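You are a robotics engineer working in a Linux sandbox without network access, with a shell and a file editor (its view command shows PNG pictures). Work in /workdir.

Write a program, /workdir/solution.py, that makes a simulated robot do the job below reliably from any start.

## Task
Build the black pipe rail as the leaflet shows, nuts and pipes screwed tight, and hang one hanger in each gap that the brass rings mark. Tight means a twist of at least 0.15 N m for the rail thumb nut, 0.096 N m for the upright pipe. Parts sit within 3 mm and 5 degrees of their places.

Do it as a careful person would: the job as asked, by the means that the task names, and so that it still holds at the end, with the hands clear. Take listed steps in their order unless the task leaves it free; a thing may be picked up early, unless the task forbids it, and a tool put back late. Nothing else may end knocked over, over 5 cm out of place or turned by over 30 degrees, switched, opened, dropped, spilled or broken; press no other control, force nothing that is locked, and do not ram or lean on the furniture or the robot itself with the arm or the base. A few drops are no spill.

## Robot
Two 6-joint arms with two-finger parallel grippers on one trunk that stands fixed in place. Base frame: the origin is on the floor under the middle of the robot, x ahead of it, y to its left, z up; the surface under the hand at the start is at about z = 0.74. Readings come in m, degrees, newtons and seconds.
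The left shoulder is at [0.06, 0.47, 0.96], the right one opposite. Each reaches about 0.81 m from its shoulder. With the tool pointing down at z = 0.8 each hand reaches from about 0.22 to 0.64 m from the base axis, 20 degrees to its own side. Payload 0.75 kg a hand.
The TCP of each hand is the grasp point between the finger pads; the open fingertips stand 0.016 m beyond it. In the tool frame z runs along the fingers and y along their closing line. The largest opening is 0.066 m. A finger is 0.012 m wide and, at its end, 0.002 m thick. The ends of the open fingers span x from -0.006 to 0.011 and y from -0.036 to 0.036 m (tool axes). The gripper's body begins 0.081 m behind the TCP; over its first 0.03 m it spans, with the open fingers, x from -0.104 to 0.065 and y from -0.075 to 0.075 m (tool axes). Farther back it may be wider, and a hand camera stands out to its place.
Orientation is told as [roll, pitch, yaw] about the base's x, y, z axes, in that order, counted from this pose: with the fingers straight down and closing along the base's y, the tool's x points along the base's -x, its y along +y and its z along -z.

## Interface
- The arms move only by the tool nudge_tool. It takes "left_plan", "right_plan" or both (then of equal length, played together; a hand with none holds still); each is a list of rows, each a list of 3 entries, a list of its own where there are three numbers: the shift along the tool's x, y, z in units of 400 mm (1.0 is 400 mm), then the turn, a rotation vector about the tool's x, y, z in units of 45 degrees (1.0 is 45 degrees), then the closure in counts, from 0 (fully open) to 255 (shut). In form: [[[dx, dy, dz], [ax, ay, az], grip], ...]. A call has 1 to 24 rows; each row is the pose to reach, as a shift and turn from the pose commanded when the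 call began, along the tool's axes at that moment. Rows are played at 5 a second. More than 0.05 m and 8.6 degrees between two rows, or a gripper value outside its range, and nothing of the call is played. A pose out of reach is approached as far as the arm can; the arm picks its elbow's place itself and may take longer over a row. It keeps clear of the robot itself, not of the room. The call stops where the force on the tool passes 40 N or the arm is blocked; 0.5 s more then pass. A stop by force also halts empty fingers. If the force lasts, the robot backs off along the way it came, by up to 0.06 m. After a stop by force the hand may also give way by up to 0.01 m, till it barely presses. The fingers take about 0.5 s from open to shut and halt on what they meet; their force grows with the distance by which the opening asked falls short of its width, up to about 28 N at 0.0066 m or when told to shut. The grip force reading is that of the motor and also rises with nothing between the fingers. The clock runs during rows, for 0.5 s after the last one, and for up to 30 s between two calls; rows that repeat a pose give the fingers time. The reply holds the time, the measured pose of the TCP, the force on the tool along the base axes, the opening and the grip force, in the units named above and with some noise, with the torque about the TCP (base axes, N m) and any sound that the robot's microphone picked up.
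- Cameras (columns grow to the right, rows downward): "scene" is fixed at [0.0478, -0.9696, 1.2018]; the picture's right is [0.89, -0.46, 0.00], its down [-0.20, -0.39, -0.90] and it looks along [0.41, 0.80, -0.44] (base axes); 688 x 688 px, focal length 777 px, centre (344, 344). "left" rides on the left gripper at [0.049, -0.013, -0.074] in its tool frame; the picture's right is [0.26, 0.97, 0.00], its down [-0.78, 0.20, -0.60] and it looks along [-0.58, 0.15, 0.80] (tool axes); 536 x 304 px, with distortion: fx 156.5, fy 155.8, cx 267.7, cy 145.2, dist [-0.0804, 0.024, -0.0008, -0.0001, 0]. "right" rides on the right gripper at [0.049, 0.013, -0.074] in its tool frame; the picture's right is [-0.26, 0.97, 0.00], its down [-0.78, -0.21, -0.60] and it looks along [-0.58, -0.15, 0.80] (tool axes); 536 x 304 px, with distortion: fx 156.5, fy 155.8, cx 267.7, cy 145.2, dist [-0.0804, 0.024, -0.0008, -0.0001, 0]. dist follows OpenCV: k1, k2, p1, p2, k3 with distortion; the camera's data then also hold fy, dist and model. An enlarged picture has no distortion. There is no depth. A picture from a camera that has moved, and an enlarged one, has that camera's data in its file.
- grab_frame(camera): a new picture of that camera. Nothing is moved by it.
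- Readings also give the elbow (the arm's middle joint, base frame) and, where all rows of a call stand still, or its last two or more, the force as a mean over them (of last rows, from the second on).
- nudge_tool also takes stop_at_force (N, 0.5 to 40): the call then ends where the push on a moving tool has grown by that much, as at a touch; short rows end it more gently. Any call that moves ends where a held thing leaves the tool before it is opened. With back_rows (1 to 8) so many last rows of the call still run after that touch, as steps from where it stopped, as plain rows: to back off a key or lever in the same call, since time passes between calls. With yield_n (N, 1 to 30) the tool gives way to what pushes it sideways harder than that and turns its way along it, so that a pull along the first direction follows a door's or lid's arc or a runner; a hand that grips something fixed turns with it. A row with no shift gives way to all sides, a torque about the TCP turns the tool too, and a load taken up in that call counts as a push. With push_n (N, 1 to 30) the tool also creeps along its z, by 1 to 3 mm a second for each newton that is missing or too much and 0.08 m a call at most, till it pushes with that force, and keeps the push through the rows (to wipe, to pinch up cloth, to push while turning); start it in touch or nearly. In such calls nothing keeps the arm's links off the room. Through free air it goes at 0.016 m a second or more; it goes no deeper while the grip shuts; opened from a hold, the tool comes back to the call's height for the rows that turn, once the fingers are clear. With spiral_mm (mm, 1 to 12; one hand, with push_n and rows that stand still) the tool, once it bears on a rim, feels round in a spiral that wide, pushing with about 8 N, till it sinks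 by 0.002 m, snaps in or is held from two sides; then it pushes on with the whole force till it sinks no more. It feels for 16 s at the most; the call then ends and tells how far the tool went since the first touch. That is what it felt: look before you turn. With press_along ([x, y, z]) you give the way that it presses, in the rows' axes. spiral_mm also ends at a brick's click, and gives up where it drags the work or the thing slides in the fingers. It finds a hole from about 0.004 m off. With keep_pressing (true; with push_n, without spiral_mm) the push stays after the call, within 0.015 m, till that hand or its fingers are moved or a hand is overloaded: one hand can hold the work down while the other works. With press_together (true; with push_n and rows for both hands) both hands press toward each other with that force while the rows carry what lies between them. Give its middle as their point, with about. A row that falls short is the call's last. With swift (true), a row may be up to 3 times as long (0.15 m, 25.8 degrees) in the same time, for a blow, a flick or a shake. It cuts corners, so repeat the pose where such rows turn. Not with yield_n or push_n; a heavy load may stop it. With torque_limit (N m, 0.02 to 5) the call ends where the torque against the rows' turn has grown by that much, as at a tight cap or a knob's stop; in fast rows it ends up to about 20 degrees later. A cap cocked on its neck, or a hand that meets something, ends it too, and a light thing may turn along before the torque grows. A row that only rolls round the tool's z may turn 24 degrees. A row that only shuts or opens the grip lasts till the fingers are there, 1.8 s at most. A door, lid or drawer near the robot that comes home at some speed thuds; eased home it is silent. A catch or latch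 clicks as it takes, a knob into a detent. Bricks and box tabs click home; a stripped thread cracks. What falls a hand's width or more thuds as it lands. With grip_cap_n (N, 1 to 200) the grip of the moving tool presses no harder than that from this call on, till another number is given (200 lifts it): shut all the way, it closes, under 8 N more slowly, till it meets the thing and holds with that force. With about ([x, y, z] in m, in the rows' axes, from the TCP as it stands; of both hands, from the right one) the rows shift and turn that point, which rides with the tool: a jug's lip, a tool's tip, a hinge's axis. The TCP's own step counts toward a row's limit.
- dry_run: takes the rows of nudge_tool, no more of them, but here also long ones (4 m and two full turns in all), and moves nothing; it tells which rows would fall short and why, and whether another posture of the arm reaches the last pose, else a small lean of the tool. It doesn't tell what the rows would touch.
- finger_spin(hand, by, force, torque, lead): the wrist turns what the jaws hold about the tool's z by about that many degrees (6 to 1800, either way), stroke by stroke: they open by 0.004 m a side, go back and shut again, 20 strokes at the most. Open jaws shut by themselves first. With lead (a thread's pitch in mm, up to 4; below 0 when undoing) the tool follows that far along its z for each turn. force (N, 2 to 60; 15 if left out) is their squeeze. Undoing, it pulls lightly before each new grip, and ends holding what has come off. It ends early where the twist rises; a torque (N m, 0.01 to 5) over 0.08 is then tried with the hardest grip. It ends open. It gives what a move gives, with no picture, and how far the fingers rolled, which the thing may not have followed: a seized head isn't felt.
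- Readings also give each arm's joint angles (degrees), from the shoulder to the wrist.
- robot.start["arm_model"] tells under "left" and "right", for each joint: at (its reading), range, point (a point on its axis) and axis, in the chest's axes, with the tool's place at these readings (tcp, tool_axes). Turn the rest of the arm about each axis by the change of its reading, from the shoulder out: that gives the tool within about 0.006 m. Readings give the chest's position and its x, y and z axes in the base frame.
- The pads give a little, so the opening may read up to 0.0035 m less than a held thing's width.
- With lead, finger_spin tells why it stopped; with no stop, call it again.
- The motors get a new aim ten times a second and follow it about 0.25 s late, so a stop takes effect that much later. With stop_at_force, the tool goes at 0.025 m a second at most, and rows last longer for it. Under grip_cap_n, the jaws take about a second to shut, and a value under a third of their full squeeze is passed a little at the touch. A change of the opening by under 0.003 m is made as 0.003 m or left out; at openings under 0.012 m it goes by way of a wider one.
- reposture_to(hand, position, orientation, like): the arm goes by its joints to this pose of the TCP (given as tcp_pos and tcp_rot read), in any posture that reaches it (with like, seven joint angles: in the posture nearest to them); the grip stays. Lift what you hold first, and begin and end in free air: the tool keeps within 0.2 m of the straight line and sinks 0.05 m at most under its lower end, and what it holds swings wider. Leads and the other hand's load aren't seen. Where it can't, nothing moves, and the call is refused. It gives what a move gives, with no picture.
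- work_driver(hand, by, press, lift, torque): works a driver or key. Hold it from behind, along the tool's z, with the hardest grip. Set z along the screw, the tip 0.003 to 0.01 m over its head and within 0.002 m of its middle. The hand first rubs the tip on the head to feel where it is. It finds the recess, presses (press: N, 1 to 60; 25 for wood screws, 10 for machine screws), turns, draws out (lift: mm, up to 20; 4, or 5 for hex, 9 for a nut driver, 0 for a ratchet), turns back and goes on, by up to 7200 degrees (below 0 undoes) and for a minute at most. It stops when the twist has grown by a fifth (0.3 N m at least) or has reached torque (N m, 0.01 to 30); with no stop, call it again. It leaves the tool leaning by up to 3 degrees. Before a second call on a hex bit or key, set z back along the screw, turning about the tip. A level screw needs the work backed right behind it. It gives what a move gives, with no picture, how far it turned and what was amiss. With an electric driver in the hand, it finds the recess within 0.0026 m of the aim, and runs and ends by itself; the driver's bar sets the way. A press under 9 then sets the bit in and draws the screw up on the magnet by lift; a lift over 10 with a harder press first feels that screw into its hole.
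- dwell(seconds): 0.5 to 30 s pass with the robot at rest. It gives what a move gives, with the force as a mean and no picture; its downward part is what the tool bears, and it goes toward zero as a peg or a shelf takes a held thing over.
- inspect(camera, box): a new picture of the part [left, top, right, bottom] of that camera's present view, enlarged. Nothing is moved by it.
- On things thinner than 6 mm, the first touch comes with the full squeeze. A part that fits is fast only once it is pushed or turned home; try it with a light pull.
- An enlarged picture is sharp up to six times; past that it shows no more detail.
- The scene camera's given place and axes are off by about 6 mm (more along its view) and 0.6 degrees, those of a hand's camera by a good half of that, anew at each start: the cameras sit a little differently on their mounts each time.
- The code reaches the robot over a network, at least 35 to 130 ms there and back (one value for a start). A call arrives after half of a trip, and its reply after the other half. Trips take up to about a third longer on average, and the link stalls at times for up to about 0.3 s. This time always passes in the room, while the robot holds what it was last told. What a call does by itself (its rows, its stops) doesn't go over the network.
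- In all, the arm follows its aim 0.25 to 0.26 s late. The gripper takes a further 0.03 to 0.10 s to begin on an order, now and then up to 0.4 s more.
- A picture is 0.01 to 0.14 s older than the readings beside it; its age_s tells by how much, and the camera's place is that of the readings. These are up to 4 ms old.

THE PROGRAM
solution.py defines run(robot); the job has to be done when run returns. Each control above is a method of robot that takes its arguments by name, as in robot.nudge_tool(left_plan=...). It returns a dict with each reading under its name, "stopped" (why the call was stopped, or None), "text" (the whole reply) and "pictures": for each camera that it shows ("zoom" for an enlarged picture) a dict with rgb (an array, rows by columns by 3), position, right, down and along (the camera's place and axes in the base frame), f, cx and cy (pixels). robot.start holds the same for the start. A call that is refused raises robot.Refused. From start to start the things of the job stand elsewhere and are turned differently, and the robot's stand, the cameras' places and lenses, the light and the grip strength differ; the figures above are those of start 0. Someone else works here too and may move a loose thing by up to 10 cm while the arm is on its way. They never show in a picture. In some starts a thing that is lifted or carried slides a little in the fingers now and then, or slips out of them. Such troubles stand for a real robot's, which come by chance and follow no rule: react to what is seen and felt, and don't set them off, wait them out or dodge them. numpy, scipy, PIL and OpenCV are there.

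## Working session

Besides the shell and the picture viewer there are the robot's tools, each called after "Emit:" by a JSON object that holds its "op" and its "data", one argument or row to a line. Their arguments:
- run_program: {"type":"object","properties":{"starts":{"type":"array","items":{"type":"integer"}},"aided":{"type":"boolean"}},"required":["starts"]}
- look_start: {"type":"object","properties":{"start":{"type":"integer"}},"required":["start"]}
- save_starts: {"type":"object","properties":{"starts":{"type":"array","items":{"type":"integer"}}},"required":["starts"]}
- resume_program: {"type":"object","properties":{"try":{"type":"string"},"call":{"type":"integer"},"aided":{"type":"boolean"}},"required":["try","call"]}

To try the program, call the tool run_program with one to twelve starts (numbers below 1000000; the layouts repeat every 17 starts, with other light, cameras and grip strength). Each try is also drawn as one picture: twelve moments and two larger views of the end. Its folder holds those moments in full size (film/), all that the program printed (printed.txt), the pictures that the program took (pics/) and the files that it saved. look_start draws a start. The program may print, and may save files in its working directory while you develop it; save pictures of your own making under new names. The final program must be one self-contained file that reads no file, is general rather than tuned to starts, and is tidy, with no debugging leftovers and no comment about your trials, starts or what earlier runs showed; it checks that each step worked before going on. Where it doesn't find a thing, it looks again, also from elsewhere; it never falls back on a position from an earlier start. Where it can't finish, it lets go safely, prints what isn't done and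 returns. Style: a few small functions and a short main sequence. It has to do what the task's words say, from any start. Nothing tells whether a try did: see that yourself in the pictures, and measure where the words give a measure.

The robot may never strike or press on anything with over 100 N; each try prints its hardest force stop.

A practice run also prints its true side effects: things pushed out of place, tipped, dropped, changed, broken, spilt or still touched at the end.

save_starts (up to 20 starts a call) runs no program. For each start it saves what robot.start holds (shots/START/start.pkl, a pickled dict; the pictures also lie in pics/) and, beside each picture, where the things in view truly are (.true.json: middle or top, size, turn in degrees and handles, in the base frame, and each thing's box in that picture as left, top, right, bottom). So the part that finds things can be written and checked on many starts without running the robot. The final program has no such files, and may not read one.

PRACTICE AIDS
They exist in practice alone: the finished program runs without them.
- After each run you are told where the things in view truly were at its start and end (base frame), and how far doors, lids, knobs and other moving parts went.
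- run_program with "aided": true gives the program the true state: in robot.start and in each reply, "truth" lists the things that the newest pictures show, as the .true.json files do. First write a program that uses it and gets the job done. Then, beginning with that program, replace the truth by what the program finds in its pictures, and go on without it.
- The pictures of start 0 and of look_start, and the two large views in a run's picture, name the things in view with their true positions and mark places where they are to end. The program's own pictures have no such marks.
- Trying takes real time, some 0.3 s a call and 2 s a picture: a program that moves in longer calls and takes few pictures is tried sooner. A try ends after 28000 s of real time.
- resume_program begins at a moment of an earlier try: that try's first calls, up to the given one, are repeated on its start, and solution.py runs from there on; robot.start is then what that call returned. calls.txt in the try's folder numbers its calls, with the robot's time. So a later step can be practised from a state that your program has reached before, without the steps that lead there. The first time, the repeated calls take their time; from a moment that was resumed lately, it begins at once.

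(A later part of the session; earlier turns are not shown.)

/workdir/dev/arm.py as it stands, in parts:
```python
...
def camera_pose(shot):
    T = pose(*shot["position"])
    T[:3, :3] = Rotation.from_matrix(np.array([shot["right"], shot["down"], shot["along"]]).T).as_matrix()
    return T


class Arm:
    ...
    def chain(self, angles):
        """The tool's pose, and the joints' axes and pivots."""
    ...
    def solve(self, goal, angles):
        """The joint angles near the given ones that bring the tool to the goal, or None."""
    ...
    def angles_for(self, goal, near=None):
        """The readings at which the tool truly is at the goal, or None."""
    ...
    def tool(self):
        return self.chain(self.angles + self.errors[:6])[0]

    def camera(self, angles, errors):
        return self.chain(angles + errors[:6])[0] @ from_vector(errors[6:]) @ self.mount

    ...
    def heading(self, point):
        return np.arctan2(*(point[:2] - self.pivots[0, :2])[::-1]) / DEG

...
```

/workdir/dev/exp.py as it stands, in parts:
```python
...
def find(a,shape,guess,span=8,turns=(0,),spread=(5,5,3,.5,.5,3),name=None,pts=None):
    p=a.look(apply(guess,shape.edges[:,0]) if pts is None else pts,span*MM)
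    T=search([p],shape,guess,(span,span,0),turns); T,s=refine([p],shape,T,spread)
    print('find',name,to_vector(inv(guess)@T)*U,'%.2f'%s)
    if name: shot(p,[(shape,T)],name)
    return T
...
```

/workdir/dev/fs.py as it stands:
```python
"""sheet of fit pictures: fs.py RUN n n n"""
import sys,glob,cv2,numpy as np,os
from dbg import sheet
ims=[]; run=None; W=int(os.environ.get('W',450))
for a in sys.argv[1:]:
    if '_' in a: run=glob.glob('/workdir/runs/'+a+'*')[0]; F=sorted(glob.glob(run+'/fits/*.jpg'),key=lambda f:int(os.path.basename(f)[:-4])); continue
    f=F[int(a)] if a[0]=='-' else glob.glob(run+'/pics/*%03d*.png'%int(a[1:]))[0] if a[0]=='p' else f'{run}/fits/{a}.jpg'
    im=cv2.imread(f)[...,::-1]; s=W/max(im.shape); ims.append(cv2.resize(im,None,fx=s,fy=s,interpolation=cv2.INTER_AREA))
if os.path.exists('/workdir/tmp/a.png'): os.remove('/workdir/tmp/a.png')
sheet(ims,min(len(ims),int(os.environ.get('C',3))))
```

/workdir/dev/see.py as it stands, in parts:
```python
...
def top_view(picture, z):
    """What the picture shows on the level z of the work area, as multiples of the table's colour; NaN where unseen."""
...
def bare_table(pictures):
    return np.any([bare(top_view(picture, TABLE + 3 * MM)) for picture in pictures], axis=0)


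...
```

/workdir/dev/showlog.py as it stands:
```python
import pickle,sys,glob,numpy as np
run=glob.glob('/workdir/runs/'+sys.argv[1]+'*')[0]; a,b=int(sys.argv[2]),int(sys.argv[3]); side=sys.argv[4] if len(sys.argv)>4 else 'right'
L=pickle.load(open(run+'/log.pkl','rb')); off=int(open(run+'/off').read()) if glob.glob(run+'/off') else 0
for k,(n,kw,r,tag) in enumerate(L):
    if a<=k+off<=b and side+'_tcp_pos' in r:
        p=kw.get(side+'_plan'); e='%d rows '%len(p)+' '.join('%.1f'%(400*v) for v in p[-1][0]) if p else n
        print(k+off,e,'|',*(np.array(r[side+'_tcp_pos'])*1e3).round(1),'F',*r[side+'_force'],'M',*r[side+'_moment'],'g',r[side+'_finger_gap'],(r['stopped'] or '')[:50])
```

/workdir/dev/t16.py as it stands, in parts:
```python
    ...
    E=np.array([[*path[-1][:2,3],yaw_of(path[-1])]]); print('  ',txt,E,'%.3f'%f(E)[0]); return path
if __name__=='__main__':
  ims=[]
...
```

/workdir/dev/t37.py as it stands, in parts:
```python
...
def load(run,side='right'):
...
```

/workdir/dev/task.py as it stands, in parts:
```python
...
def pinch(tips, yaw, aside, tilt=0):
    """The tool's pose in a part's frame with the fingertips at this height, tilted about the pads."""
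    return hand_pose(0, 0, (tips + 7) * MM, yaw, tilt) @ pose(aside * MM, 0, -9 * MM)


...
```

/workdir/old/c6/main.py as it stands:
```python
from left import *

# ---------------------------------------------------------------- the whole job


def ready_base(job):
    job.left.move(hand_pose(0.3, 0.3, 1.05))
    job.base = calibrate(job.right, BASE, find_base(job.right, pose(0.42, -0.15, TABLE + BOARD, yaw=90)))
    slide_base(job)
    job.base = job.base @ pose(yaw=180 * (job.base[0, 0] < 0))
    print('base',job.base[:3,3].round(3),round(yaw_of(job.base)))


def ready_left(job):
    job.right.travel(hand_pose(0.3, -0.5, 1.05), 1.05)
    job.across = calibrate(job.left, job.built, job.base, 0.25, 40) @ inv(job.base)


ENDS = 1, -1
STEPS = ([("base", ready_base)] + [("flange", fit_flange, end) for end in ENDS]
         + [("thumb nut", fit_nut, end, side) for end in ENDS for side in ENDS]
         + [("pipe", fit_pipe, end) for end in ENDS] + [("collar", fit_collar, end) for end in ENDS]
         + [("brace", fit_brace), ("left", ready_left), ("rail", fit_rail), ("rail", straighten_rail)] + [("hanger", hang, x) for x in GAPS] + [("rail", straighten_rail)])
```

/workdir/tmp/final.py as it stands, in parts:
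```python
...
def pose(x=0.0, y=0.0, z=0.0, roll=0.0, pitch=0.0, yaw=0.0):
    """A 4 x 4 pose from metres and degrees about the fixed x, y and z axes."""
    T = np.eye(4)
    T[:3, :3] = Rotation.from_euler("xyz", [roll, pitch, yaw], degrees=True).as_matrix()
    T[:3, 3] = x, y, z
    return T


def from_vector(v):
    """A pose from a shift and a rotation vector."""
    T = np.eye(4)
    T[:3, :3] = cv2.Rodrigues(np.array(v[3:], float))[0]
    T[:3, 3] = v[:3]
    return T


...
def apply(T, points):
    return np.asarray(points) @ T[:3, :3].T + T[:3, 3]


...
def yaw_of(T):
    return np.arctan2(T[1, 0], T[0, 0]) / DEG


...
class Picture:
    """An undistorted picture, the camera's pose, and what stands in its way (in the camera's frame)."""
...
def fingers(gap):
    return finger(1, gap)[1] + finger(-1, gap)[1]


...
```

View /workdir/tmp/a.png

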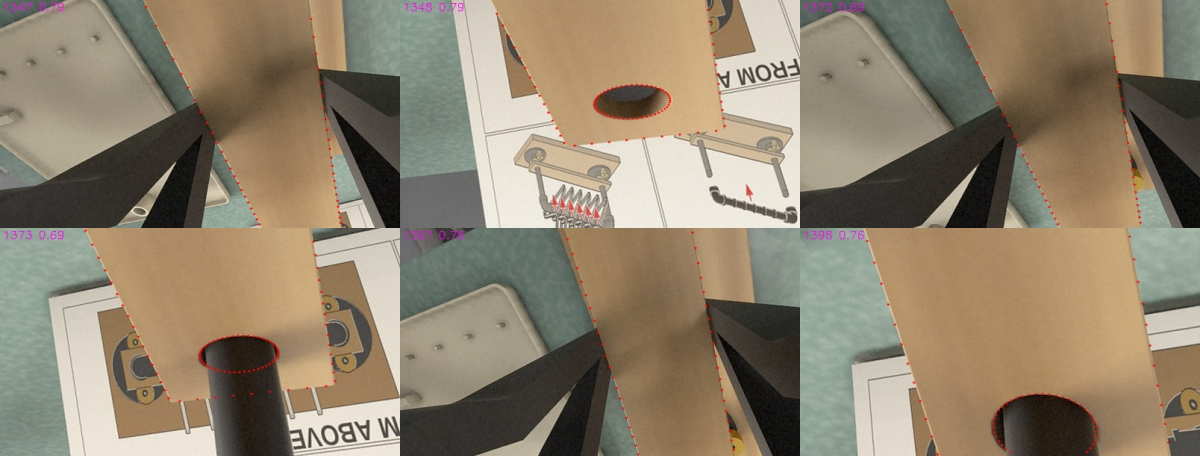

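```bash
cd /workdir; grep -h -A2 -E "lower 1(0[5-9]|1[0-9])\." runs/04[29]_*/out.txt runs/053_*/out.txt | grep -E "lower|in \[" | paste - - | cut -c1-130 | head -24; ls runs/053_start155/film; grep -n "^1369\|^1397" runs/053_start155/calls.txt | cut -c1-80; grep -n "base \[" runs/053_start155/out.txt | tail -1
```

```text
  lower 113.3 left 0.2 owed 1.8 dF 4.1 [0.3 0.2 0.2]	  in [-0.   0.4 -1.1  0.1 -0.3  0.1]
  lower 112.6 left -0.9 owed 1.9 dF 6.0 [0.9 0.9 0.4]	  in [-1.  -1.3 -1.3 -0.1 -0.1 -0.2]
  lower 112.4 left 0.3 owed -0.2 dF 1.0 [0.2 0.3 0. ]	  in [-0.4 -0.5 -1.  -0.1 -0.1 -0.1]
  lower 112.5 left 52.9 owed 8.7 dF 13.4 [ 1.1 52.9  0.3]	  in [-2.  -0.6 56.4 -0.3 -2.1  0.2]
  lower 112.5 left 42.0 owed 9.6 dF 12.5 [ 0.8 42.   0.4]	  in [-6.5 -0.4 37.2  0.4 38.1  1.7]
  lower 111.1 left 0.4 owed 0.2 dF -0.2 [0.4 0.4 0.2]	  in [-1.   0.9 -0.7 -0.  -0.3  0.1]
  lower 111.4 left 0.4 owed 0.1 dF 1.3 [1.  0.4 0.4]	  in [ 0.1 -1.2 -0.3 -0.2  0.2  0.1]
  lower 111.6 left -0.5 owed -1.4 dF -0.1 [1.3 0.5 0.3]	  in [-0.7 -0.8 -0.6 -0.1 -0.1 -0.1]
  lower 112.5 left 2.1 owed 7.2 dF 12.2 [0.7 2.1 0.1]	  in [ 0.8 -0.2  0.6  0.  -0.  -0.4]
  lower 113.0 left -0.5 owed 0.9 dF 2.9 [0.2 0.5 0.1]	  in [-0.7  0.9 -1.1  0.1 -0.1 -0.2]
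  lower 112.4 left 0.6 owed 3.3 dF 9.9 [0.5 0.6 0.3]	  in [-0.1 -0.9 -0.1  0.2 -0.  -0. ]
  lower 111.9 left 52.6 owed 8.9 dF 12.9 [ 0.9 52.6  0.3]	  in [-0.4 -1.2 56.1 -0.  -1.4  0. ]
  lower 112.5 left 0.5 owed 0.7 dF 2.3 [1.1 0.5 0.4]	  in [-0.8 -0.3 -1.2  0.2 -0.4  0.5]
00_0s.png
01_51s.png
02_129s.png
03_207s.png
04_324s.png
05_502s.png
06_767s.png
07_950s.png
08_1171s.png
09_1444s.png
10_1978s.png
11_2290s.png
1369:1369 1806.7 s nudge_tool
1397:1397 1826.2 s inspect
17:base [ 0.39 -0.2 ] 179 off 0.000 plan 
```

```bash
cd /workdir; f=$(grep -l "lower 111.9 left 52.6" runs/*/out.txt); echo $f; grep -B7 -A8 "lower 111.9 left 52.6" $f | cut -c1-130; grep -E "^(pipe|collar|flange)" $f runs/053_start155/out.txt | cut -c1-110; cd dev; python - <<'E'
import cv2,numpy as np
a=cv2.imread('../runs/053_start155/film/09_1444s.png'); b=cv2.imread('../runs/053_start155/film/10_1978s.png'); print(a.shape)
cv2.imwrite('../tmp/a.png',np.hstack([cv2.resize(x,(560,560*x.shape[0]//x.shape[1])) for x in (a,b)]))
E
```

```text
runs/053_start166/out.txt
== 11: call 1530 t=2015 cpu=187 22:52
>> 12 the brace
take brace [ 388.2 -514.4  756.5] [ 0.4 -0.8 -2.6  1.1 -0.1  0.1] 0.94 tilt 0
  lower 21.5 left 1.5 owed 3.1 dF 12.8 [1.3 1.5 0.4]
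  at [  0.2   0.5 120.9   0.2  -0.1  -0.1]
  lower 8.9 left -0.5 owed -0.1 dF 1.0 [0.6 0.5 0.2]
  in [  0.6  -0.4 111.    0.3  -0.4   0.1]
  lower 111.9 left 52.6 owed 8.9 dF 12.9 [ 0.9 52.6  0.3]
  inhand [ 0.1  0.1  0.6  0.1 -1.7  0.1] 0.67 0.043
  in [-0.4 -1.2 56.1 -0.  -1.4  0. ]
  lower 56.9 left 39.8 owed 4.0 dF 12.0 [ 0.7 39.8  0.5]
  inhand [-0.4  0.1  0.4 -0.1 -1.   0. ] 0.71 0.043
  in [-1.7 -1.4 41.8 -0.4 -0.8  0.1]
  lower 42.7 left 8.5 owed 7.0 dF 13.3 [0.7 8.5 0.3]
  inhand [ 0.3  0.1  0.3 -0.1 -1.7  0.1] 0.67 0.043
  in [-1.8 -1.   9.2 -0.3 -1.5  0. ]
runs/053_start166/out.txt:flange [ 0.7  0.6 -0.3  0.4  0.2  0.5] 0.74 drift [ 0.2 -0.2 -0. ]
runs/053_start166/out.txt:flange [-0.6 -0.7 -0.1  0.2  0.2 -0. ] 0.75 drift [ 0.1 -0.6  0.1]
runs/053_start166/out.txt:pipe [ 0.3 -0.4 -0.3 -0.   0.3  0. ] 0.78 drift [-0.8  3.1 -2.1]
runs/053_start166/out.txt:pipe [-0.9 -1.3  0.9 -0.   0.1 -0. ] 0.71 drift [-0.6  3.3 -2.1]
runs/053_start166/out.txt:collar [ 0.7  0.3 -0.5  0.  -0.5 -0. ] 0.91 drift [-1.   3.6 -2.2]
runs/053_start166/out.txt:collar [ 0.4  0.1  0.5  1.  -0.2 -0. ] 0.83 drift [-0.7  3.1 -2.1]
runs/053_start155/out.txt:flange [ 0.7  0.5 -0.3  0.1 -0.3  0.2] 0.72 drift [0.1 1.3 0. ]
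runs/053_start155/out.txt:flange [-0.6 -0.4 -0.3  0.2 -0.2 -0.2] 0.71 drift [0.  1.3 0.2]
runs/053_start155/out.txt:pipe [ 0.2 -0.3  1.  -0.2 -0.4 -0. ] 0.75 drift [ 1.2  0.4 -0.9]
runs/053_start155/out.txt:pipe [-1.  -1.4 -0.5 -0.1 -0.3  0. ] 0.73 drift [ 0.8  1.  -1.2]
runs/053_start155/out.txt:collar [-0.2 -0.   0.6  0.  -0.6 -0. ] 0.91 drift [ 0.9  1.  -1.2]
runs/053_start155/out.txt:collar [-0.9 -0.2 -0.9  0.8 -0.5  0. ] 0.81 drift [ 0.8  1.  -1.2]
(400, 640, 3)
```

View /workdir/tmp/a.png

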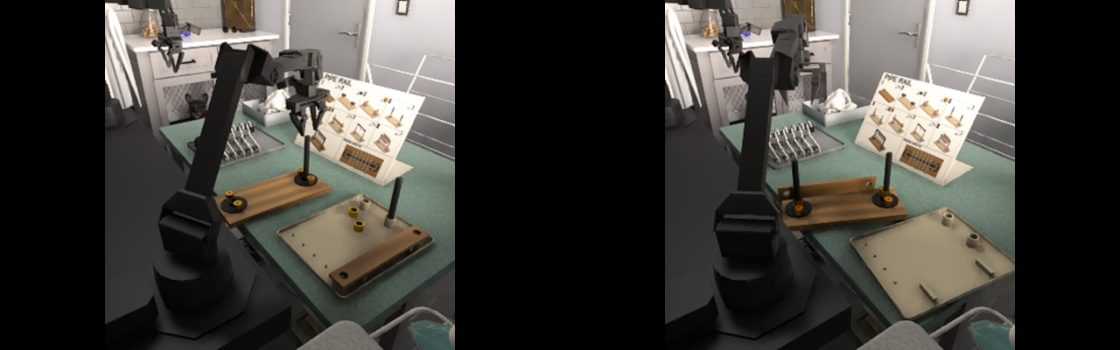

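```bash
cd /workdir; sed -n '/>> 13/,/>> 14/p' runs/053_start156/out.txt | cut -c1-170 | head -14; echo; sed -n 53,61p runs/053_start156/out.txt | cut -c1-170;  echo; sed -n 83,121p runs/053_start159/out.txt | cut -c1-170
```

```text
>> 13 sliding the base within the left hand's reach
base [ 0.39 -0.2 ] -2 off 0.116 plan 1111111111
  ! 1640 row 5 (right hand): the force on the tool passed its limit at 48 N (the readings are from after the stop)
  pulled [-43. -65.  -7.] [-1.  -0.1  0.8] gap 0.0432 0.0432
base [ 0.39 -0.19] 2 off 0.086 plan 111111111
  ! 1656 row 4 (right hand): the force on the tool passed its limit at 40 N (the readings are from after the stop)
  pulled [-46. -83.  -5.] [ 9.7  6.  -1.3] gap 0.0432 0.0435
base [ 0.39 -0.19] 2 off 0.087 plan 1111111111
  ! 1673 row 5 (right hand): the force on the tool passed its limit at 49 N (the readings are from after the stop)
  pulled [-47. -15.  -5.] [4.5 3.3 2.4] gap 0.0432 0.0432
base [ 0.39 -0.19] 2 off 0.085 plan 1111111111
  ! 1689 row 5 (right hand): the force on the tool passed its limit at 56 N (the readings are from after the stop)
  pulled [-46. -15.  -4.] [2.4 1.6 5. ] gap 0.0432 0.0432
base [ 0.39 -0.19] 2 off 0.085 plan 1111111111

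  inhand [ 0.8 -0.   0.1  0.  -3.3  0. ] 0.79 0.0229
  in [-0.4  0.2  7.2  0.  -3.1  0.1]
  regrip 0.79 [0.5 0.1 0.2][-0.2 -0.9  5.6] free 0.14
  regrip 0.77 [0.5 0.1 0.1][-0.3 -1.4  5.2] free 0.17
  regrip 0.77 [0.8 0.4 0.6][-0.5 -2.5  4.4] free 0.18
TROUBLE call 388 Trouble('the nut is not where it was left') regrip < screw < fit_part
survey b(462,-507) c(521,-342) c(529,-445) n(317,-322) n(335,-458) n(332,-372) p(575,-341) p(574,-430)
survey b(462,-507) c(521,-342) c(529,-445) n(317,-322) n(335,-458) n(332,-372) p(575,-341) p(574,-430)
survey b(462,-507) c(521,-342) c(529,-445) n(317,-322) n(335,-458) n(332,-372) p(575,-341) p(574,-430)

take nut [ 337.  -475.   744.9] [ 0.4  2.1  1.5 -0.2  0.1  0. ] 0.82 tilt 0
  lower 14.3 left -0.7 owed -2.0 dF 1.0 [1.5 0.7 0.5]
  post [-3.1 -6.3  0.2 -0.1 -0.1  0.9] 0.70
  at [ 0.4 -0.6 18.4 -0.  -0.2  0. ]
  lower 9.4 left 3.6 owed 1.2 dF 10.3 [1.3 3.6 0.4]
  ! 637 the right tool went since the first touch: [0.0061, -0.0105, -0.0069] row 2 (right hand): it sank and bears again, or is held from two sides
  spiral [ -3.  -11.5   5.7  -0.1  -0.7   0. ] [0.2 0.9 1.2]
  inhand [  2.4   4.1   2.6  22.5 -13.1  -0.1] 0.94 0.0227
  in [ -0.7  -7.9   8.5  22.3 -13.8   0.1]
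TROUBLE call 644 Trouble('the nut is not where it was left') regrip < screw < fit_part
survey b(462,-570) c(529,-445) c(502,-499) n(336,-520) p(575,-409) p(581,-497)
survey b(462,-570) c(529,-445) c(502,-499) n(336,-520) p(575,-409) p(581,-497)
survey b(462,-570) c(529,-445) c(502,-499) n(336,-520) p(575,-409) p(581,-497)
  post [ 0.4 -2.   0.2  0.  -0.1 -0.3] 0.75
nut [ 0.5  0.7 -0.5 -0.6 -0.5  0. ] 0.10 drift [ 2.2 -2.6 -0.7]
take nut [ 337.5 -517.6  745. ] [ 1.5  3.2  1.7  0.5 -0.1  0. ] 0.74 tilt 0
  lower 13.0 left -1.2 owed -0.7 dF -1.4 [1.8 1.2 0.3]
  at [-0.   0.4 17.7 -0.2  0.1  0. ]
  lower 8.7 left 0.3 owed 0.4 dF 0.2 [0.4 0.3 0.2]
  inhand [-0.2 -0.1  0.2 -1.   1.1 -0. ] 0.74 0.0224
  in [-0.6  0.2  9.3 -1.1  1.2 -0.1]
  regrip 0.70 [0.3 0.3 0.2][-0.7  0.3  4.3] free 0.22
  regrip 0.68 [0.9 0.1 0.1][-1.  -0.4  3.5] free 0.11
  regrip 0.65 [0.3 0.5 0.1][-1.2 -1.2  2.7] free 0.12
  regrip 0.64 [0.8 0.6 0.2][-1.2 -2.4  2.1] free 0.05
  regrip 0.66 [0.8 0.  0.3][-1.4 -3.   1.2] free 0.18
  ! 984 heard: thud
  regrip 0.70 [0.4 0.2 0.2]  ! 985 heard: thud
[-1.9 -4.6  0.4] free 0.19
  regrip 0.66 [0.2 0.  0.1][-2.1 -4.8 -0.3] free 0.19
  regrip 0.63 [0.7 0.  0.1][-2.2 -4.4 -1. ]   ! 1013 row 15 T
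[0.39, 0.36, 0.35, 0.26, 0.21, 0.2]
  regrip 0.84 [0.6 0.5 0.2][-1.8 -4.2 -1.5] [0.37, 0.33, 0.31, 0.32]
  post [-2.5 -3.9 -0.6 -0.2 -0.2  0.9] 0.76
nut [ 0.3  0.5 -1.5 -0.9  0.2 -0. ] 0.82 drift [-0.  -4.4  0.3]
== 06: call 1039 t=1466 cpu=176 22:40
>> 7 a thumb nut
nut [-2.  -1.3 -0.9 -1.4  0.7  0. ] 0.19 drift [-0.1 -5.  -0.1]
TROUBLE call 1046 Trouble('no standing nut is to be seen') fetch < put < fit_part
```

```bash
cd /workdir; sed -n '1,4p;80,121p' runs/053_start168/out.txt | cut -c1-170; echo; sed -n 84,88p runs/053_start169/out.txt | cut -c1-170
```

```text
>> 0 finding the base
cal 8 [0.23 0.45 0.75] [-0.04  0.32 -0.41 -1.38  2.75 -0.7   0.25  2.21 -5.51  0.19 -0.17 -0.  ] [-19.9   7.2   0.1   0.8]
survey b(422,-516) c(451,-349) c(487,-434) f(362,-354) f(368,-447) n(280,-249) n(265,-424) n(292,-471) n(287,-384) p(527,-345) p(527,-432)
== 00: call 104 t=108 cpu=35 22:16
  regrip 0.74 [0.5 0.7 0.1][-0.8 -2.2  1.4] free 0.1
  regrip 0.76 [0.6 0.3 0.3][-0.8 -1.5  0.4]   ! 668 row 17 T
[0.28, 0.3, 0.21, 0.16, 0.32, 0.35]
  regrip 0.81 [0.8 0.6 0.2][-0.8 -2.4  0.2] [0.28, 0.44, 0.26]
  post [-1.7 -1.6 -0.1  0.  -0.  -1.2] 0.72
nut [ 1.1 -0.4  0.5 -0.4 -0.3 -0. ] 0.86 drift [-2.1  1.3 -1.6]
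== 05: call 699 t=1004 cpu=74 22:31
>> 6 a thumb nut
take nut [ 265.7 -424.2  743.7] [ 0.6  0.5  1.8 -0.3  0.8 -0. ] 0.82 tilt 0
  lower 11.6 left 0.3 owed -0.7 dF -0.2 [1.8 0.3 0.2]
  ! 718 heard: thud
  inhand [ 0.3  1.4  0.8 -0.1 -0.3 -0. ] 0.78 0.0226
  post [-1.6 -3.5  0.  -0.1 -0.2  0.8] 0.75
  at [-0.1 -0.1 18.3 -0.2 -0.2 -0.1]
  lower 9.3 left -1.3 owed -1.9 dF 1.2 [0.4 1.3 0.5]
  inhand [ 0.1 -0.5 -0.1 -1.9  0.3  0. ] 0.83 0.0226
  in [ 0.2 -0.5  7.3 -1.6  0.5  0.2]
  regrip 0.76 [0.7 0.2 0.2][ 1.  -0.3  5.9] free 0.12
  regrip 0.62 [0.8 0.  0.2][ 0.8 -0.7  5. ] free 0.09
  regrip 0.68 [0.5 0.5 0.1][ 1.2 -1.1  4.6] free 0.04
  regrip 0.73 [1.2 0.7 0.3][ 1.2 -1.3  3.4] free 0.14
  regrip 0.68 [0.3 1.  0.1][ 1.7 -1.9  3. ] free 0.07
  regrip 0.68 [0.9 0.3 0. ][ 1.5 -1.9  2. ] free 0.09
  regrip 0.67 [0.3 0.2 0.3][ 1.6 -1.9  1.4] free 0.16
  regrip 0.67 [0.8 0.6 0.2][ 1.5 -2.4  0.4]   ! 876 row 14 T
[0.24, 0.2, 0.16, 0.15, 0.33]
  regrip 0.63 [0.8 0.2 0.2][ 1.4 -3.2 -0.1] [0.29, 0.09, 0.25, 0.3]
  regrip 0.66 [0.6 0.7 0.2][ 1.1 -3.3 -0.6] [0.23, 0.18, 0.13, 0.35]
  regrip 0.69 [0.8 0.6 0.1][ 1.1 -3.3 -0.5] [0.25, 0.17, 0.15, 0.31]
  post [ 0.6 -2.9  0.3 -0.1 -0.2  0.5] 0.68
nut [ 0.7 -0.5 -0.6 -0.2 -0.2 -0. ] 0.82 drift [-1.6 -2.6 -0.4]
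== 06: call 946 t=1376 cpu=80 22:37
>> 7 a thumb nut
take nut [ 296.6 -458.8  742.2] [ 3.9 12.2 -0.3 -0.1  0.   0. ] 0.03 tilt 0
TROUBLE call 953 Trouble('the nut is no longer where it was') take < fetch < put < fit_part
survey b(523,-505) c(456,-342) c(483,-429) n(315,-439 -1.0) p(518,-343) p(514,-433)
take nut [ 315.2 -440.1  764.3] [-0.1  0.8  1.9  0.7  0.3  4. ] 0.59 tilt 0
  lower 22.0 left -0.4 owed 0.1 dF 5.1 [0.8 0.4 0.2]
  inhand [-0.1  0.1 -0.4  0.3 -0.2 -0. ] 0.55 0.023
  lower 9.9 left 1.8 owed 4.7 dF 7.7 [0.6 1.8 0.5]
TROUBLE call 1062 Trouble('the right hand does not reach [ 0.38 -0.17  1.02]') reaching < path_to < move < travel < survey < look_round < fetch < put < fit_part
TROUBLE call 1068 Trouble('the right hand does not reach [ 0.37 -0.17  1.05]') reaching < path_to < move < travel < withdraw < recover

  ! 557 the right tool went since the first touch: [0.0006, 0.0029, -0.011] row 2 (right hand): it sank and bears again, or is held from two sides
  spiral [ 1.8  0.3  3.3 -0.   0.4  0.2] [-2.6 -1.8 -1. ]
  inhand [-0.2 -0.1  1.9  0.3 -0.6 -0. ] 0.72 0.0224
  in [ 1.3 -0.4  5.   0.1  0.   0.1]
TROUBLE call 564 Trouble('the right hand does not reach [ 0.26 -0.19  0.8 ]') reaching < arrive < regrip < screw < fit_part
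```

```bash
cd /workdir/dev; python showlog.py 053_start168 710 720 | cut -c1-130; python - <<'E'
import pickle,numpy as np
for run,a,b in (('053_start168',1040,1063),('053_start169',556,565)):
    L=pickle.load(open('../runs/%s/log.pkl'%run,'rb'))
    for k in range(a,b):
        n,kw,r,_=L[k]
        if 'right_tcp_pos' in r and n!='dwell': print(k,n[:5],len(kw.get('right_plan',[])),np.round(r['right_tcp_pos'],3),np.array(r['right_joint angles'])[[0,1,3,4,5,6]])
print(np.array(L[0][2]['arm_model']['right']['range'])[[0,1,3,4,5,6]].tolist())
import cv2,glob
fs=[sorted(glob.glob('../runs/053_start156/film/*.png'))[9],sorted(glob.glob('../runs/053_start168/film/*.png'))[-1]]; print(fs)
cv2.imwrite('../tmp/a.png',np.hstack([cv2.resize(cv2.imread(f)[:,120:520],(560,560)) for f in fs]))
E
```

```text
710 5 rows 0.6 1.4 -0.3 | 272.8 -420.4 781.1 F 0.9 0.9 3.3 M 0.03 0.06 0.01 g 0.0367 
711 1 rows -1.6 1.2 3.5 | 271.4 -420.1 776.5 F -0.6 -1.6 3.3 M -0.01 0.07 0.09 g 0.0367 
712 1 rows -0.6 -0.9 3.4 | 273.5 -419.0 773.8 F 0.9 -1.7 3.0 M 0.0 0.07 -0.01 g 0.0367 
713 1 rows 1.2 0.8 3.4 | 273.0 -418.1 769.9 F 0.7 -0.1 3.1 M 0.01 0.05 0.04 g 0.0367 
714 2 rows 0.0 0.0 0.0 | 272.2 -419.2 769.4 F 0.3 -1.2 3.8 M -0.04 -0.09 0.22 g 0.023 
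715 5 rows -6.5 -8.7 -44.3 | 275.1 -416.6 810.8 F 2.6 1.0 -10.5 M 0.02 -0.17 0.15 g 0.023 
717 3 rows -5.8 -4.4 -67.2 | 276.4 -415.3 875.1 F 2.4 0.8 -9.5 M 0.03 -0.13 0.08 g 0.0228 
718 10 rows -268.5 139.5 9.3 | 221.8 -122.5 873.3 F -1.8 -5.9 0.0 M 0.07 -0.04 0.06 g 0.0226 
719 2 rows 8.1 2.3 46.7 | 220.8 -125.1 831.3 F -0.1 0.6 2.8 M -0.08 -0.05 -0.06 g 0.0226 
720 dwell | 220.5 -125.4 830.4 F -0.1 1.0 3.1 M -0.1 0.0 -0.03 g 0.0226 
1040 nudge 1 [ 0.323 -0.438  0.775] [  6.3  11.6 141.4   1.9  24.2  78.1]
1041 nudge 1 [ 0.32  -0.439  0.771] [  6.2  12.5 141.4   1.9  24.   78. ]
1042 nudge 1 [ 0.322 -0.44   0.767] [  6.2  13.4 141.4   1.2  22.8  78.8]
1043 nudge 1 [ 0.325 -0.438  0.764] [  6.6  14.1 141.4   1.   21.3  78.9]
1044 nudge 1 [ 0.324 -0.438  0.762] [  6.6  14.6 141.4   1.3  21.   78.6]
1045 nudge 1 [ 0.323 -0.438  0.76 ] [  6.6  14.9 141.4   1.2  20.9  78.6]
1046 nudge 2 [ 0.323 -0.438  0.76 ] [  6.6  14.9 141.3   1.2  21.   78.6]
1047 nudge 5 [ 0.326 -0.437  0.8  ] [  6.5   6.7 140.3   1.4  30.1  78.5]
1051 nudge 5 [ 0.328 -0.435  0.92 ] [  6.7 -11.8 131.1   1.2  57.5  78.8]
1052 nudge 20 [ 0.374 -0.222  0.917] [ 43.9  30.5  78.2 -11.1  98.3   1.7]
1053 nudge 6 [ 0.392 -0.16   0.916] [ 49.9  49.4  48.  -18.  117.6 -28.4]
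1054 nudge 4 [ 0.391 -0.16   0.8  ] [ 50.   58.3  53.7 -16.  103.9 -23.4]
1055 nudge 1 [ 0.383 -0.158  0.803] [ 51.   57.9  54.4 -16.6 104.8 -24.3]
1056 nudge 5 [ 0.392 -0.157  0.782] [ 50.   60.5  52.6 -15.8 102.5 -22.9]
1057 nudge 1 [ 0.391 -0.156  0.778] [ 50.   60.7  52.9 -15.5 101.6 -22.9]
1058 nudge 1 [ 0.39  -0.159  0.776] [ 50.   60.8  53.5 -15.7 101.4 -22.9]
1059 nudge 1 [ 0.39  -0.16   0.774] [ 50.1  61.   53.6 -16.  101.5 -22.8]
1060 nudge 1 [ 0.39  -0.16   0.774] [ 50.1  61.1  53.4 -16.  101.7 -22.9]
1061 nudge 2 [ 0.389 -0.16   0.77 ] [ 50.1  61.5  53.3 -15.8 101.6 -22.9]
1062 nudge 4 [ 0.388 -0.161  0.812] [ 50.1  57.5  53.5 -16.1 106.  -24.3]
556 nudge 1 [ 0.258 -0.184  0.806] [ 58.4  22.2 113.1  -6.5  54.4 -32.2]
557 nudge 2 [ 0.258 -0.181  0.795] [ 58.4  24.3 112.4  -6.4  53.4 -32.2]
560 nudge 2 [ 0.259 -0.182  0.795] [ 58.4  24.3 112.3  -6.6  53.4 -32.2]
561 nudge 2 [ 0.26  -0.179  0.823] [ 58.4  20.6 111.4  -6.2  57.2 -33. ]
562 nudge 9 [ 0.261 -0.177  0.825] [  58.4   20.2  111.3   -6.1   57.  -164.5]
[[-175.0, 175.0], [-104.0, 70.0], [2.0, 178.0], [-175.0, 175.0], [-105.0, 126.0], [-175.0, 175.0]]
['../runs/053_start156/film/09_2357s.png', '../runs/053_start168/film/11_1528s.png']
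```

View /workdir/tmp/a.png

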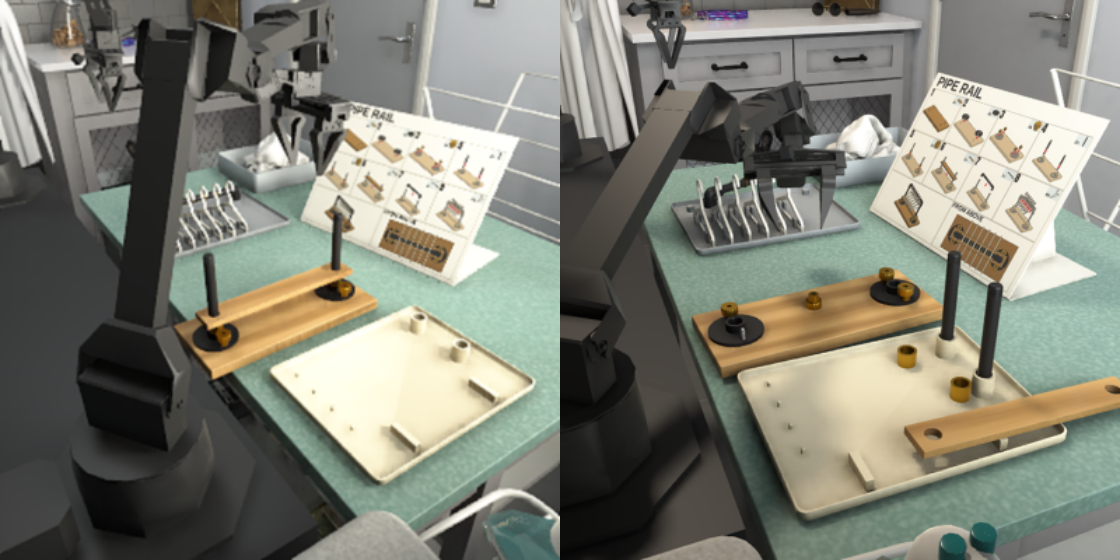

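```bash
cd /workdir/dev; python - <<'E'
import pickle,glob,re
from main import *
for d in sorted(glob.glob('../runs/053_*')):
    fs=sorted(glob.glob(d+'/state_*.pkl')); j=pickle.load(open(fs[min(12,len(fs)-1)],'rb'))
    t=open(d+'/out.txt').read(); t=t[t.find('>> 13'):t.find('>> 14')]
    print(d[-3:],'edge %.3f near post %.3f'%(j.edge,apply(j.base,(-POST,0,0))[0]),'yaw %.0f'%yaw_of(j.base),re.findall(r'pulled \[(.*?)\]',t)[:3])
j=pickle.load(open('../runs/053_start169/state_05.pkl','rb')); a=j.right; print(a.errors[:6])
a.angles=np.array([58.4,20.2,111.3,-6.1,57,-164.5]); goal=pose(.26,-.19,.772,yaw=yaw_of(a.tool@DOWN))@pinch(16,0,0)
near=np.array([a.heading(apply(goal,(0,0,-0.2)))*a.axes[0,2],30,80,0,60,0]); near[5]=yaw_of(inv(a.chain(near)[0])@goal)*np.sign(a.axes[5]@a.rest_tool[:3,2]); print(near,a.solve(goal,near+a.errors[:6]),a.angles_for(goal),a.angles_for(goal,a.angles))
E
python showlog.py 053_start156 1636 1642 | cut -c1-130; ls ../runs/053_start156/pics | awk -F_ '$1>1635 && $1<1665' | grep png | head
```

```text
155 edge 0.258 near post 0.266 yaw -2 []
156 edge 0.212 near post 0.260 yaw -2 ['-43. -65.  -7.', '-46. -83.  -5.', '-47. -15.  -5.']
157 edge 0.208 near post 0.268 yaw -1 ['  8. -14.   1.', ' 11. -17.  -0.', ' 10. -17.  -0.']
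158 edge 0.204 near post 0.287 yaw 6 ['  8. -13.   0.']
159 edge 0.268 near post 0.282 yaw 11 []
160 edge 0.256 near post 0.502 yaw -56 []
161 edge 0.202 near post 0.282 yaw -5 [' 11. -18.  -1.', ' 12. -16.  -2.', '  9. -16.  -1.']
162 edge 0.186 near post 0.265 yaw 1 ['  8. -14.  -1.']
163 edge 0.222 near post 0.264 yaw -1 [' 10. -14.   1.', ' 6. -9. -1.', '-3. -6. -0.']
166 edge 0.168 near post 0.273 yaw -3 ['  8. -14.  -1.', '12. -7.  1.', ' 10. -17.  -1.']
168 edge 0.208 near post 0.263 yaw 3 []
169 edge 0.164 near post 0.266 yaw 6 ['  6. -14.  -1.']
[ 1.24337509  0.07849726  0.10661051 -2.8498969   0.43210514  1.35839809]
[  54.45264158   30.           80.            0.           60.
 -173.07746673] [ 5.44758328e+01  1.72599843e+01  1.21408845e+02 -1.01106527e-02
  4.12822514e+01 -1.73153775e+02] None None
1636 4 rows -3.5 3.0 109.9 | 421.6 -211.6 854.6 F 0.1 1.0 2.2 M -0.03 0.07 -0.12 g 0.0612 
1637 1 rows 5.6 0.5 11.3 | 426.3 -212.3 842.0 F 0.6 1.2 2.1 M -0.1 0.02 -0.04 g 0.0612 
1638 5 rows -8.2 -3.1 29.1 | 421.7 -213.0 812.4 F 2.0 0.2 2.2 M -0.02 0.07 0.08 g 0.0612 
1639 2 rows 0.0 0.0 0.0 | 421.5 -212.3 812.3 F 0.9 0.9 4.9 M -0.13 0.09 0.05 g 0.0432 
1640 8 rows 68.7 -80.2 -12.2 | 443.3 -200.0 806.8 F -1.0 -0.1 0.8 M -0.02 0.05 -0.13 g 0.0432 stopped in row 5 (right hand): the f
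1641 2 rows 2.8 -1.7 -8.9 | 443.5 -199.8 806.8 F 3.6 2.0 -4.6 M 0.11 -0.07 -0.16 g 0.0612 
1642 2 rows -0.8 0.5 -48.5 | 445.4 -198.4 852.5 F 0.0 0.0 -4.3 M 0.03 -0.02 -0.02 g 0.0612 
1647_zoom.png
1650_zoom.png
1651_zoom.png
1652_zoom.png
1661_zoom.png
1662_zoom.png
```

```bash
cd /workdir/dev; python - <<'E'
import cv2,numpy as np,glob
ims=[cv2.imread('../runs/053_start156/pics/%d_zoom.png'%k) for k in (1647,1651)]
f=sorted(glob.glob('../runs/053_start156/film/*.png')); print(f[-3:], glob.glob('../runs/053_start156/*.png'))
ims=[cv2.resize(i,(600,600*i.shape[0]//i.shape[1])) for i in ims]
h=max(i.shape[0] for i in ims); top=np.hstack([np.pad(i,((0,h-i.shape[0]),(0,0),(0,0))) for i in ims])
b=cv2.imread(f[9])[170:330,150:390]; b=cv2.resize(b,(600,400),interpolation=cv2.INTER_CUBIC); c=cv2.resize(cv2.imread(f[8])[170:330,150:390],(600,400),interpolation=cv2.INTER_CUBIC)
cv2.imwrite('../tmp/a.png',np.vstack([top,np.hstack([c,b])]))
E
```

```text
['../runs/053_start156/film/09_2357s.png', '../runs/053_start156/film/10_2753s.png', '../runs/053_start156/film/11_3095s.png'] ['../runs/053_start156/film.png']
```

View /workdir/tmp/a.png

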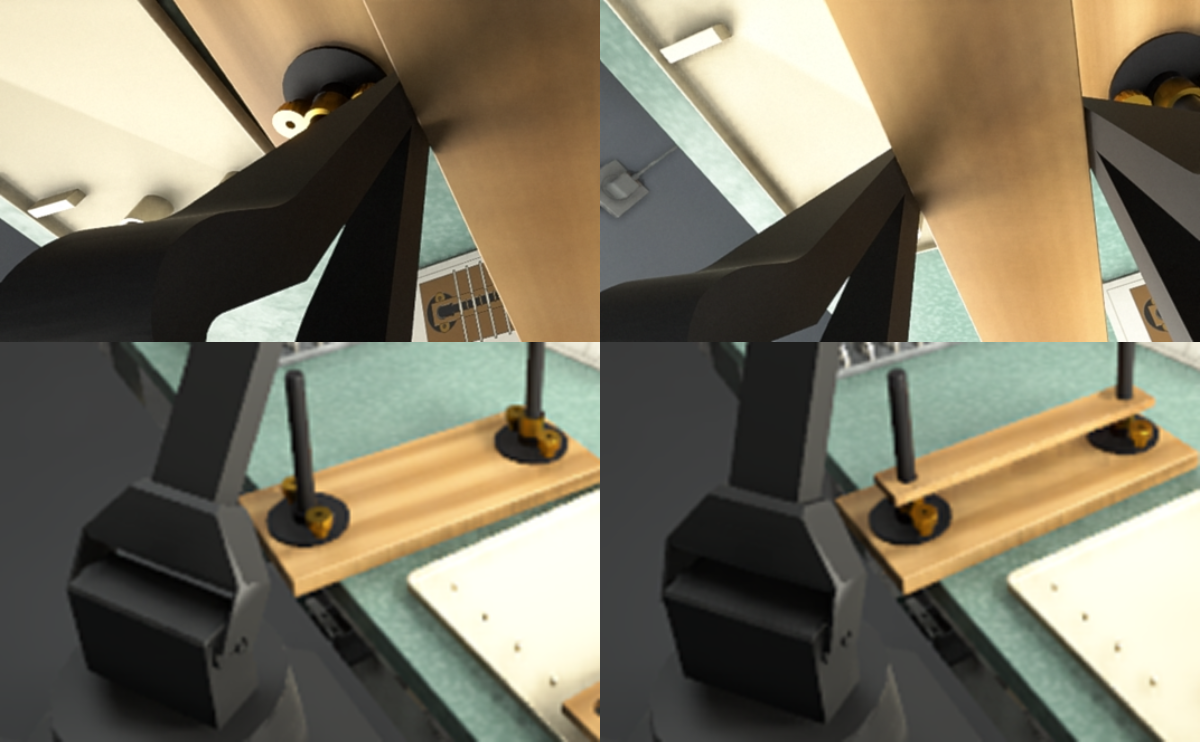

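```bash
cd /workdir/dev; cat > edge.py <<'E'
import pickle,glob,json,sys
from main import *
def survey_pics(run):
    j=pickle.load(open(run+'/state_00.pkl','rb')); a=j.right; n=j.right.robot; out=[]
    for f in sorted(glob.glob(run+'/pics/*_zoom.json')):
        k=int(f.split('/')[-1].split('_')[0])
        if k>n+1: continue
        s=json.load(open(f)); im=cv2.imread(f[:-4]+'png')[...,::-1]
        if im.shape[1]<1.7*im.shape[0] or s['f']>400: continue
        s['rgb']=im; read=pose(*-a.lens_offset)@camera_pose(s)@inv(a.mount); q=a.angles_for(read)
        if q is None: continue
        q=a.solve(read,q)
        if abs(read[2,3]-1.02)>.02: continue
        out.append(Picture(s,a.camera(q,a.errors),fingers(.066).at(inv(from_vector(a.errors[6:])@a.mount))))
    return j,out[-9:]
if __name__=='__main__':
    ims=[]
    for r in sys.argv[1:]:
        j,P=survey_pics(glob.glob('../runs/'+r)[0])
        v=np.nanmedian([top_view(p,TABLE) for p in P],0); im=np.clip(np.nan_to_num(v)*(100,150,130),0,255).astype(np.uint8)
        b=np.repeat(255*bare_table(P)[...,None],3,2).astype(np.uint8)
        for x in im,b:
            x[int((j.edge-.16)/CELL),::4]=(255,0,0); x[20,::10]=x[70,::10]=(0,0,255)
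        ims.append(np.hstack([im[:110,20:420][::-1,::-1],b[:110,20:420][::-1,::-1]])); print(r,len(P),j.edge)
    cv2.imwrite('../tmp/a.png',cv2.resize(np.vstack(ims)[...,::-1],None,fx=1.4,fy=1.4))
E
python edge.py 053_start156 053_start155 053_start166 053_start159 053_start160 2>&1 | grep -v Warn | tail -6
```

```text
  v=np.nanmedian([top_view(p,TABLE) for p in P],0); im=np.clip(np.nan_to_num(v)*(100,150,130),0,255).astype(np.uint8)
053_start156 9 0.2500000000000001
053_start155 9 0.2580000000000001
053_start166 9 0.168
053_start159 9 0.2680000000000001
053_start160 9 0.2560000000000001
```

View /workdir/tmp/a.png

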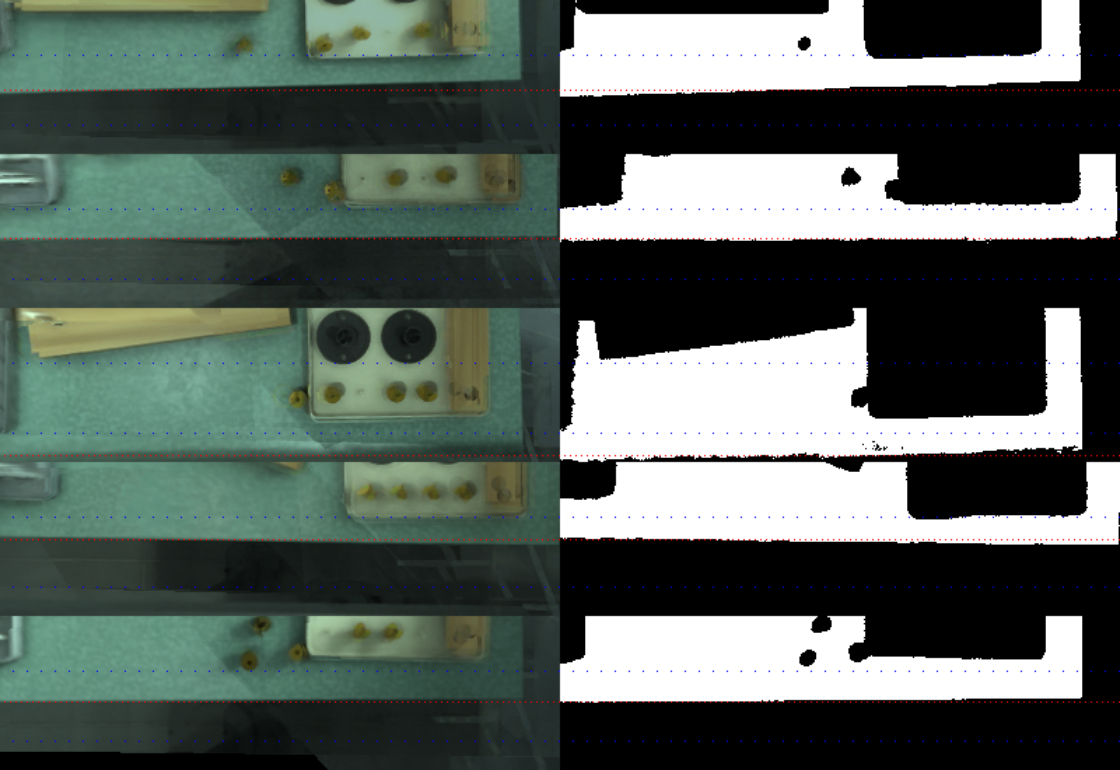

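```bash
cd /workdir; grep -B3 -A3 "passed its limit" runs/053_start158/out.txt | cut -c1-200; grep -h "^  spiral" -A2 runs/053_*/out.txt | grep -E "^  (spiral|in \[)" | cut -c1-52 | paste - -; for f in runs/053_*/out.txt; do sed -n '/>> 2 /,/>> 4 /p' $f | grep -c "^  in \["; done | tr '\n' ' '; cd dev; W=330 C=3 python fs.py 053_start156 369 388 053_start159 644
```

```text
  in [ 0.1  0.3 65.1 -0.4  1.2 -0.3]
  lower 20.0 left 0.1 owed 2.2 dF 2.1 [0.4 0.1 0.3]
  in [ 0.8  0.5 44.1 -0.1 -0.  -0.2]
  ! 1152 row 3 (right hand): the force on the tool passed its limit at 54 N (the readings are from after the stop)
  post [ 8.3  0.9  0.7 -0.2 -0.1  5.3] 0.80
collar [ 0.6  0.6  0.9 -0.2 -0.5  0. ] 0.89 drift [ 14.8 -10.    4.4]
== 10: call 1156 t=1630 cpu=86 22:45
  spiral [ 1.4 -0.2  3.3  0.4  0.6  0. ] [0.8 1.8 2.	  in [ 0.5 -0.1  5.2  0.2  0.3  0. ]
  spiral [ 0.8  0.6 65.4  0.1  0.1 -0.2] [-3.5 -1.7 	  in [ 0.1  0.3 65.1 -0.4  1.2 -0.3]
  spiral [ -3.  -11.5   5.7  -0.1  -0.7   0. ] [0.2 	  in [ -0.7  -7.9   8.5  22.3 -13.8   0.1]
  spiral [-4.7 -1.9  4.5  0.5 -1.1  0.5] [-7.1 -4.3 	  in [-4.3 -1.8  6.1 -0.1  0.2  0.5]
  spiral [ 1.5 -1.1  3.9 -0.3  0.1  0.1] [-1.2 -0.7 	  in [ 1.2 -0.8  5.9 -0.2  0.2  0.1]
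  spiral [-0.3  0.6  3.2  0.9  0.8 -1. ] [ 1.  -5.6 	  in [-0.1  0.6  5.7  0.3 -0.3 -1.1]
  spiral [ 3.   3.2 -0.9  0.   0.8  0.1] [4.8 3.3 2.	  spiral [ 0.5 -1.1 -1.9 -0.2  2.8 -0.2] [-1.4 -0.6 
  spiral [ 1.8  0.3  3.3 -0.   0.4  0.2] [-2.6 -1.8 	  in [ 1.3 -0.4  5.   0.1  0.   0.1]
  spiral [ 1.  -0.4  2.   0.1  0.4 -0.1] [0.9 2.4 0.	  in [-0.2 -0.8  4.9 -0.1  0.2 -0.1]
4 4 4 4 4 0 4 4 4 4 2 4 [ WARN:0@0.144] global loadsave.cpp:275 findDecoder imread_('/workdir/runs/053_start156/fits/369.jpg'): can't open/read file: check file path/integrity
Traceback (most recent call last):
  File "/workdir/dev/fs.py", line 8, in <module>
    im=cv2.imread(f)[...,::-1]; s=W/max(im.shape); ims.append(cv2.resize(im,None,fx=s,fy=s,interpolation=cv2.INTER_AREA))
       ~~~~~~~~~~~~~^^^^^^^^^^
TypeError: 'NoneType' object is not subscriptable
```

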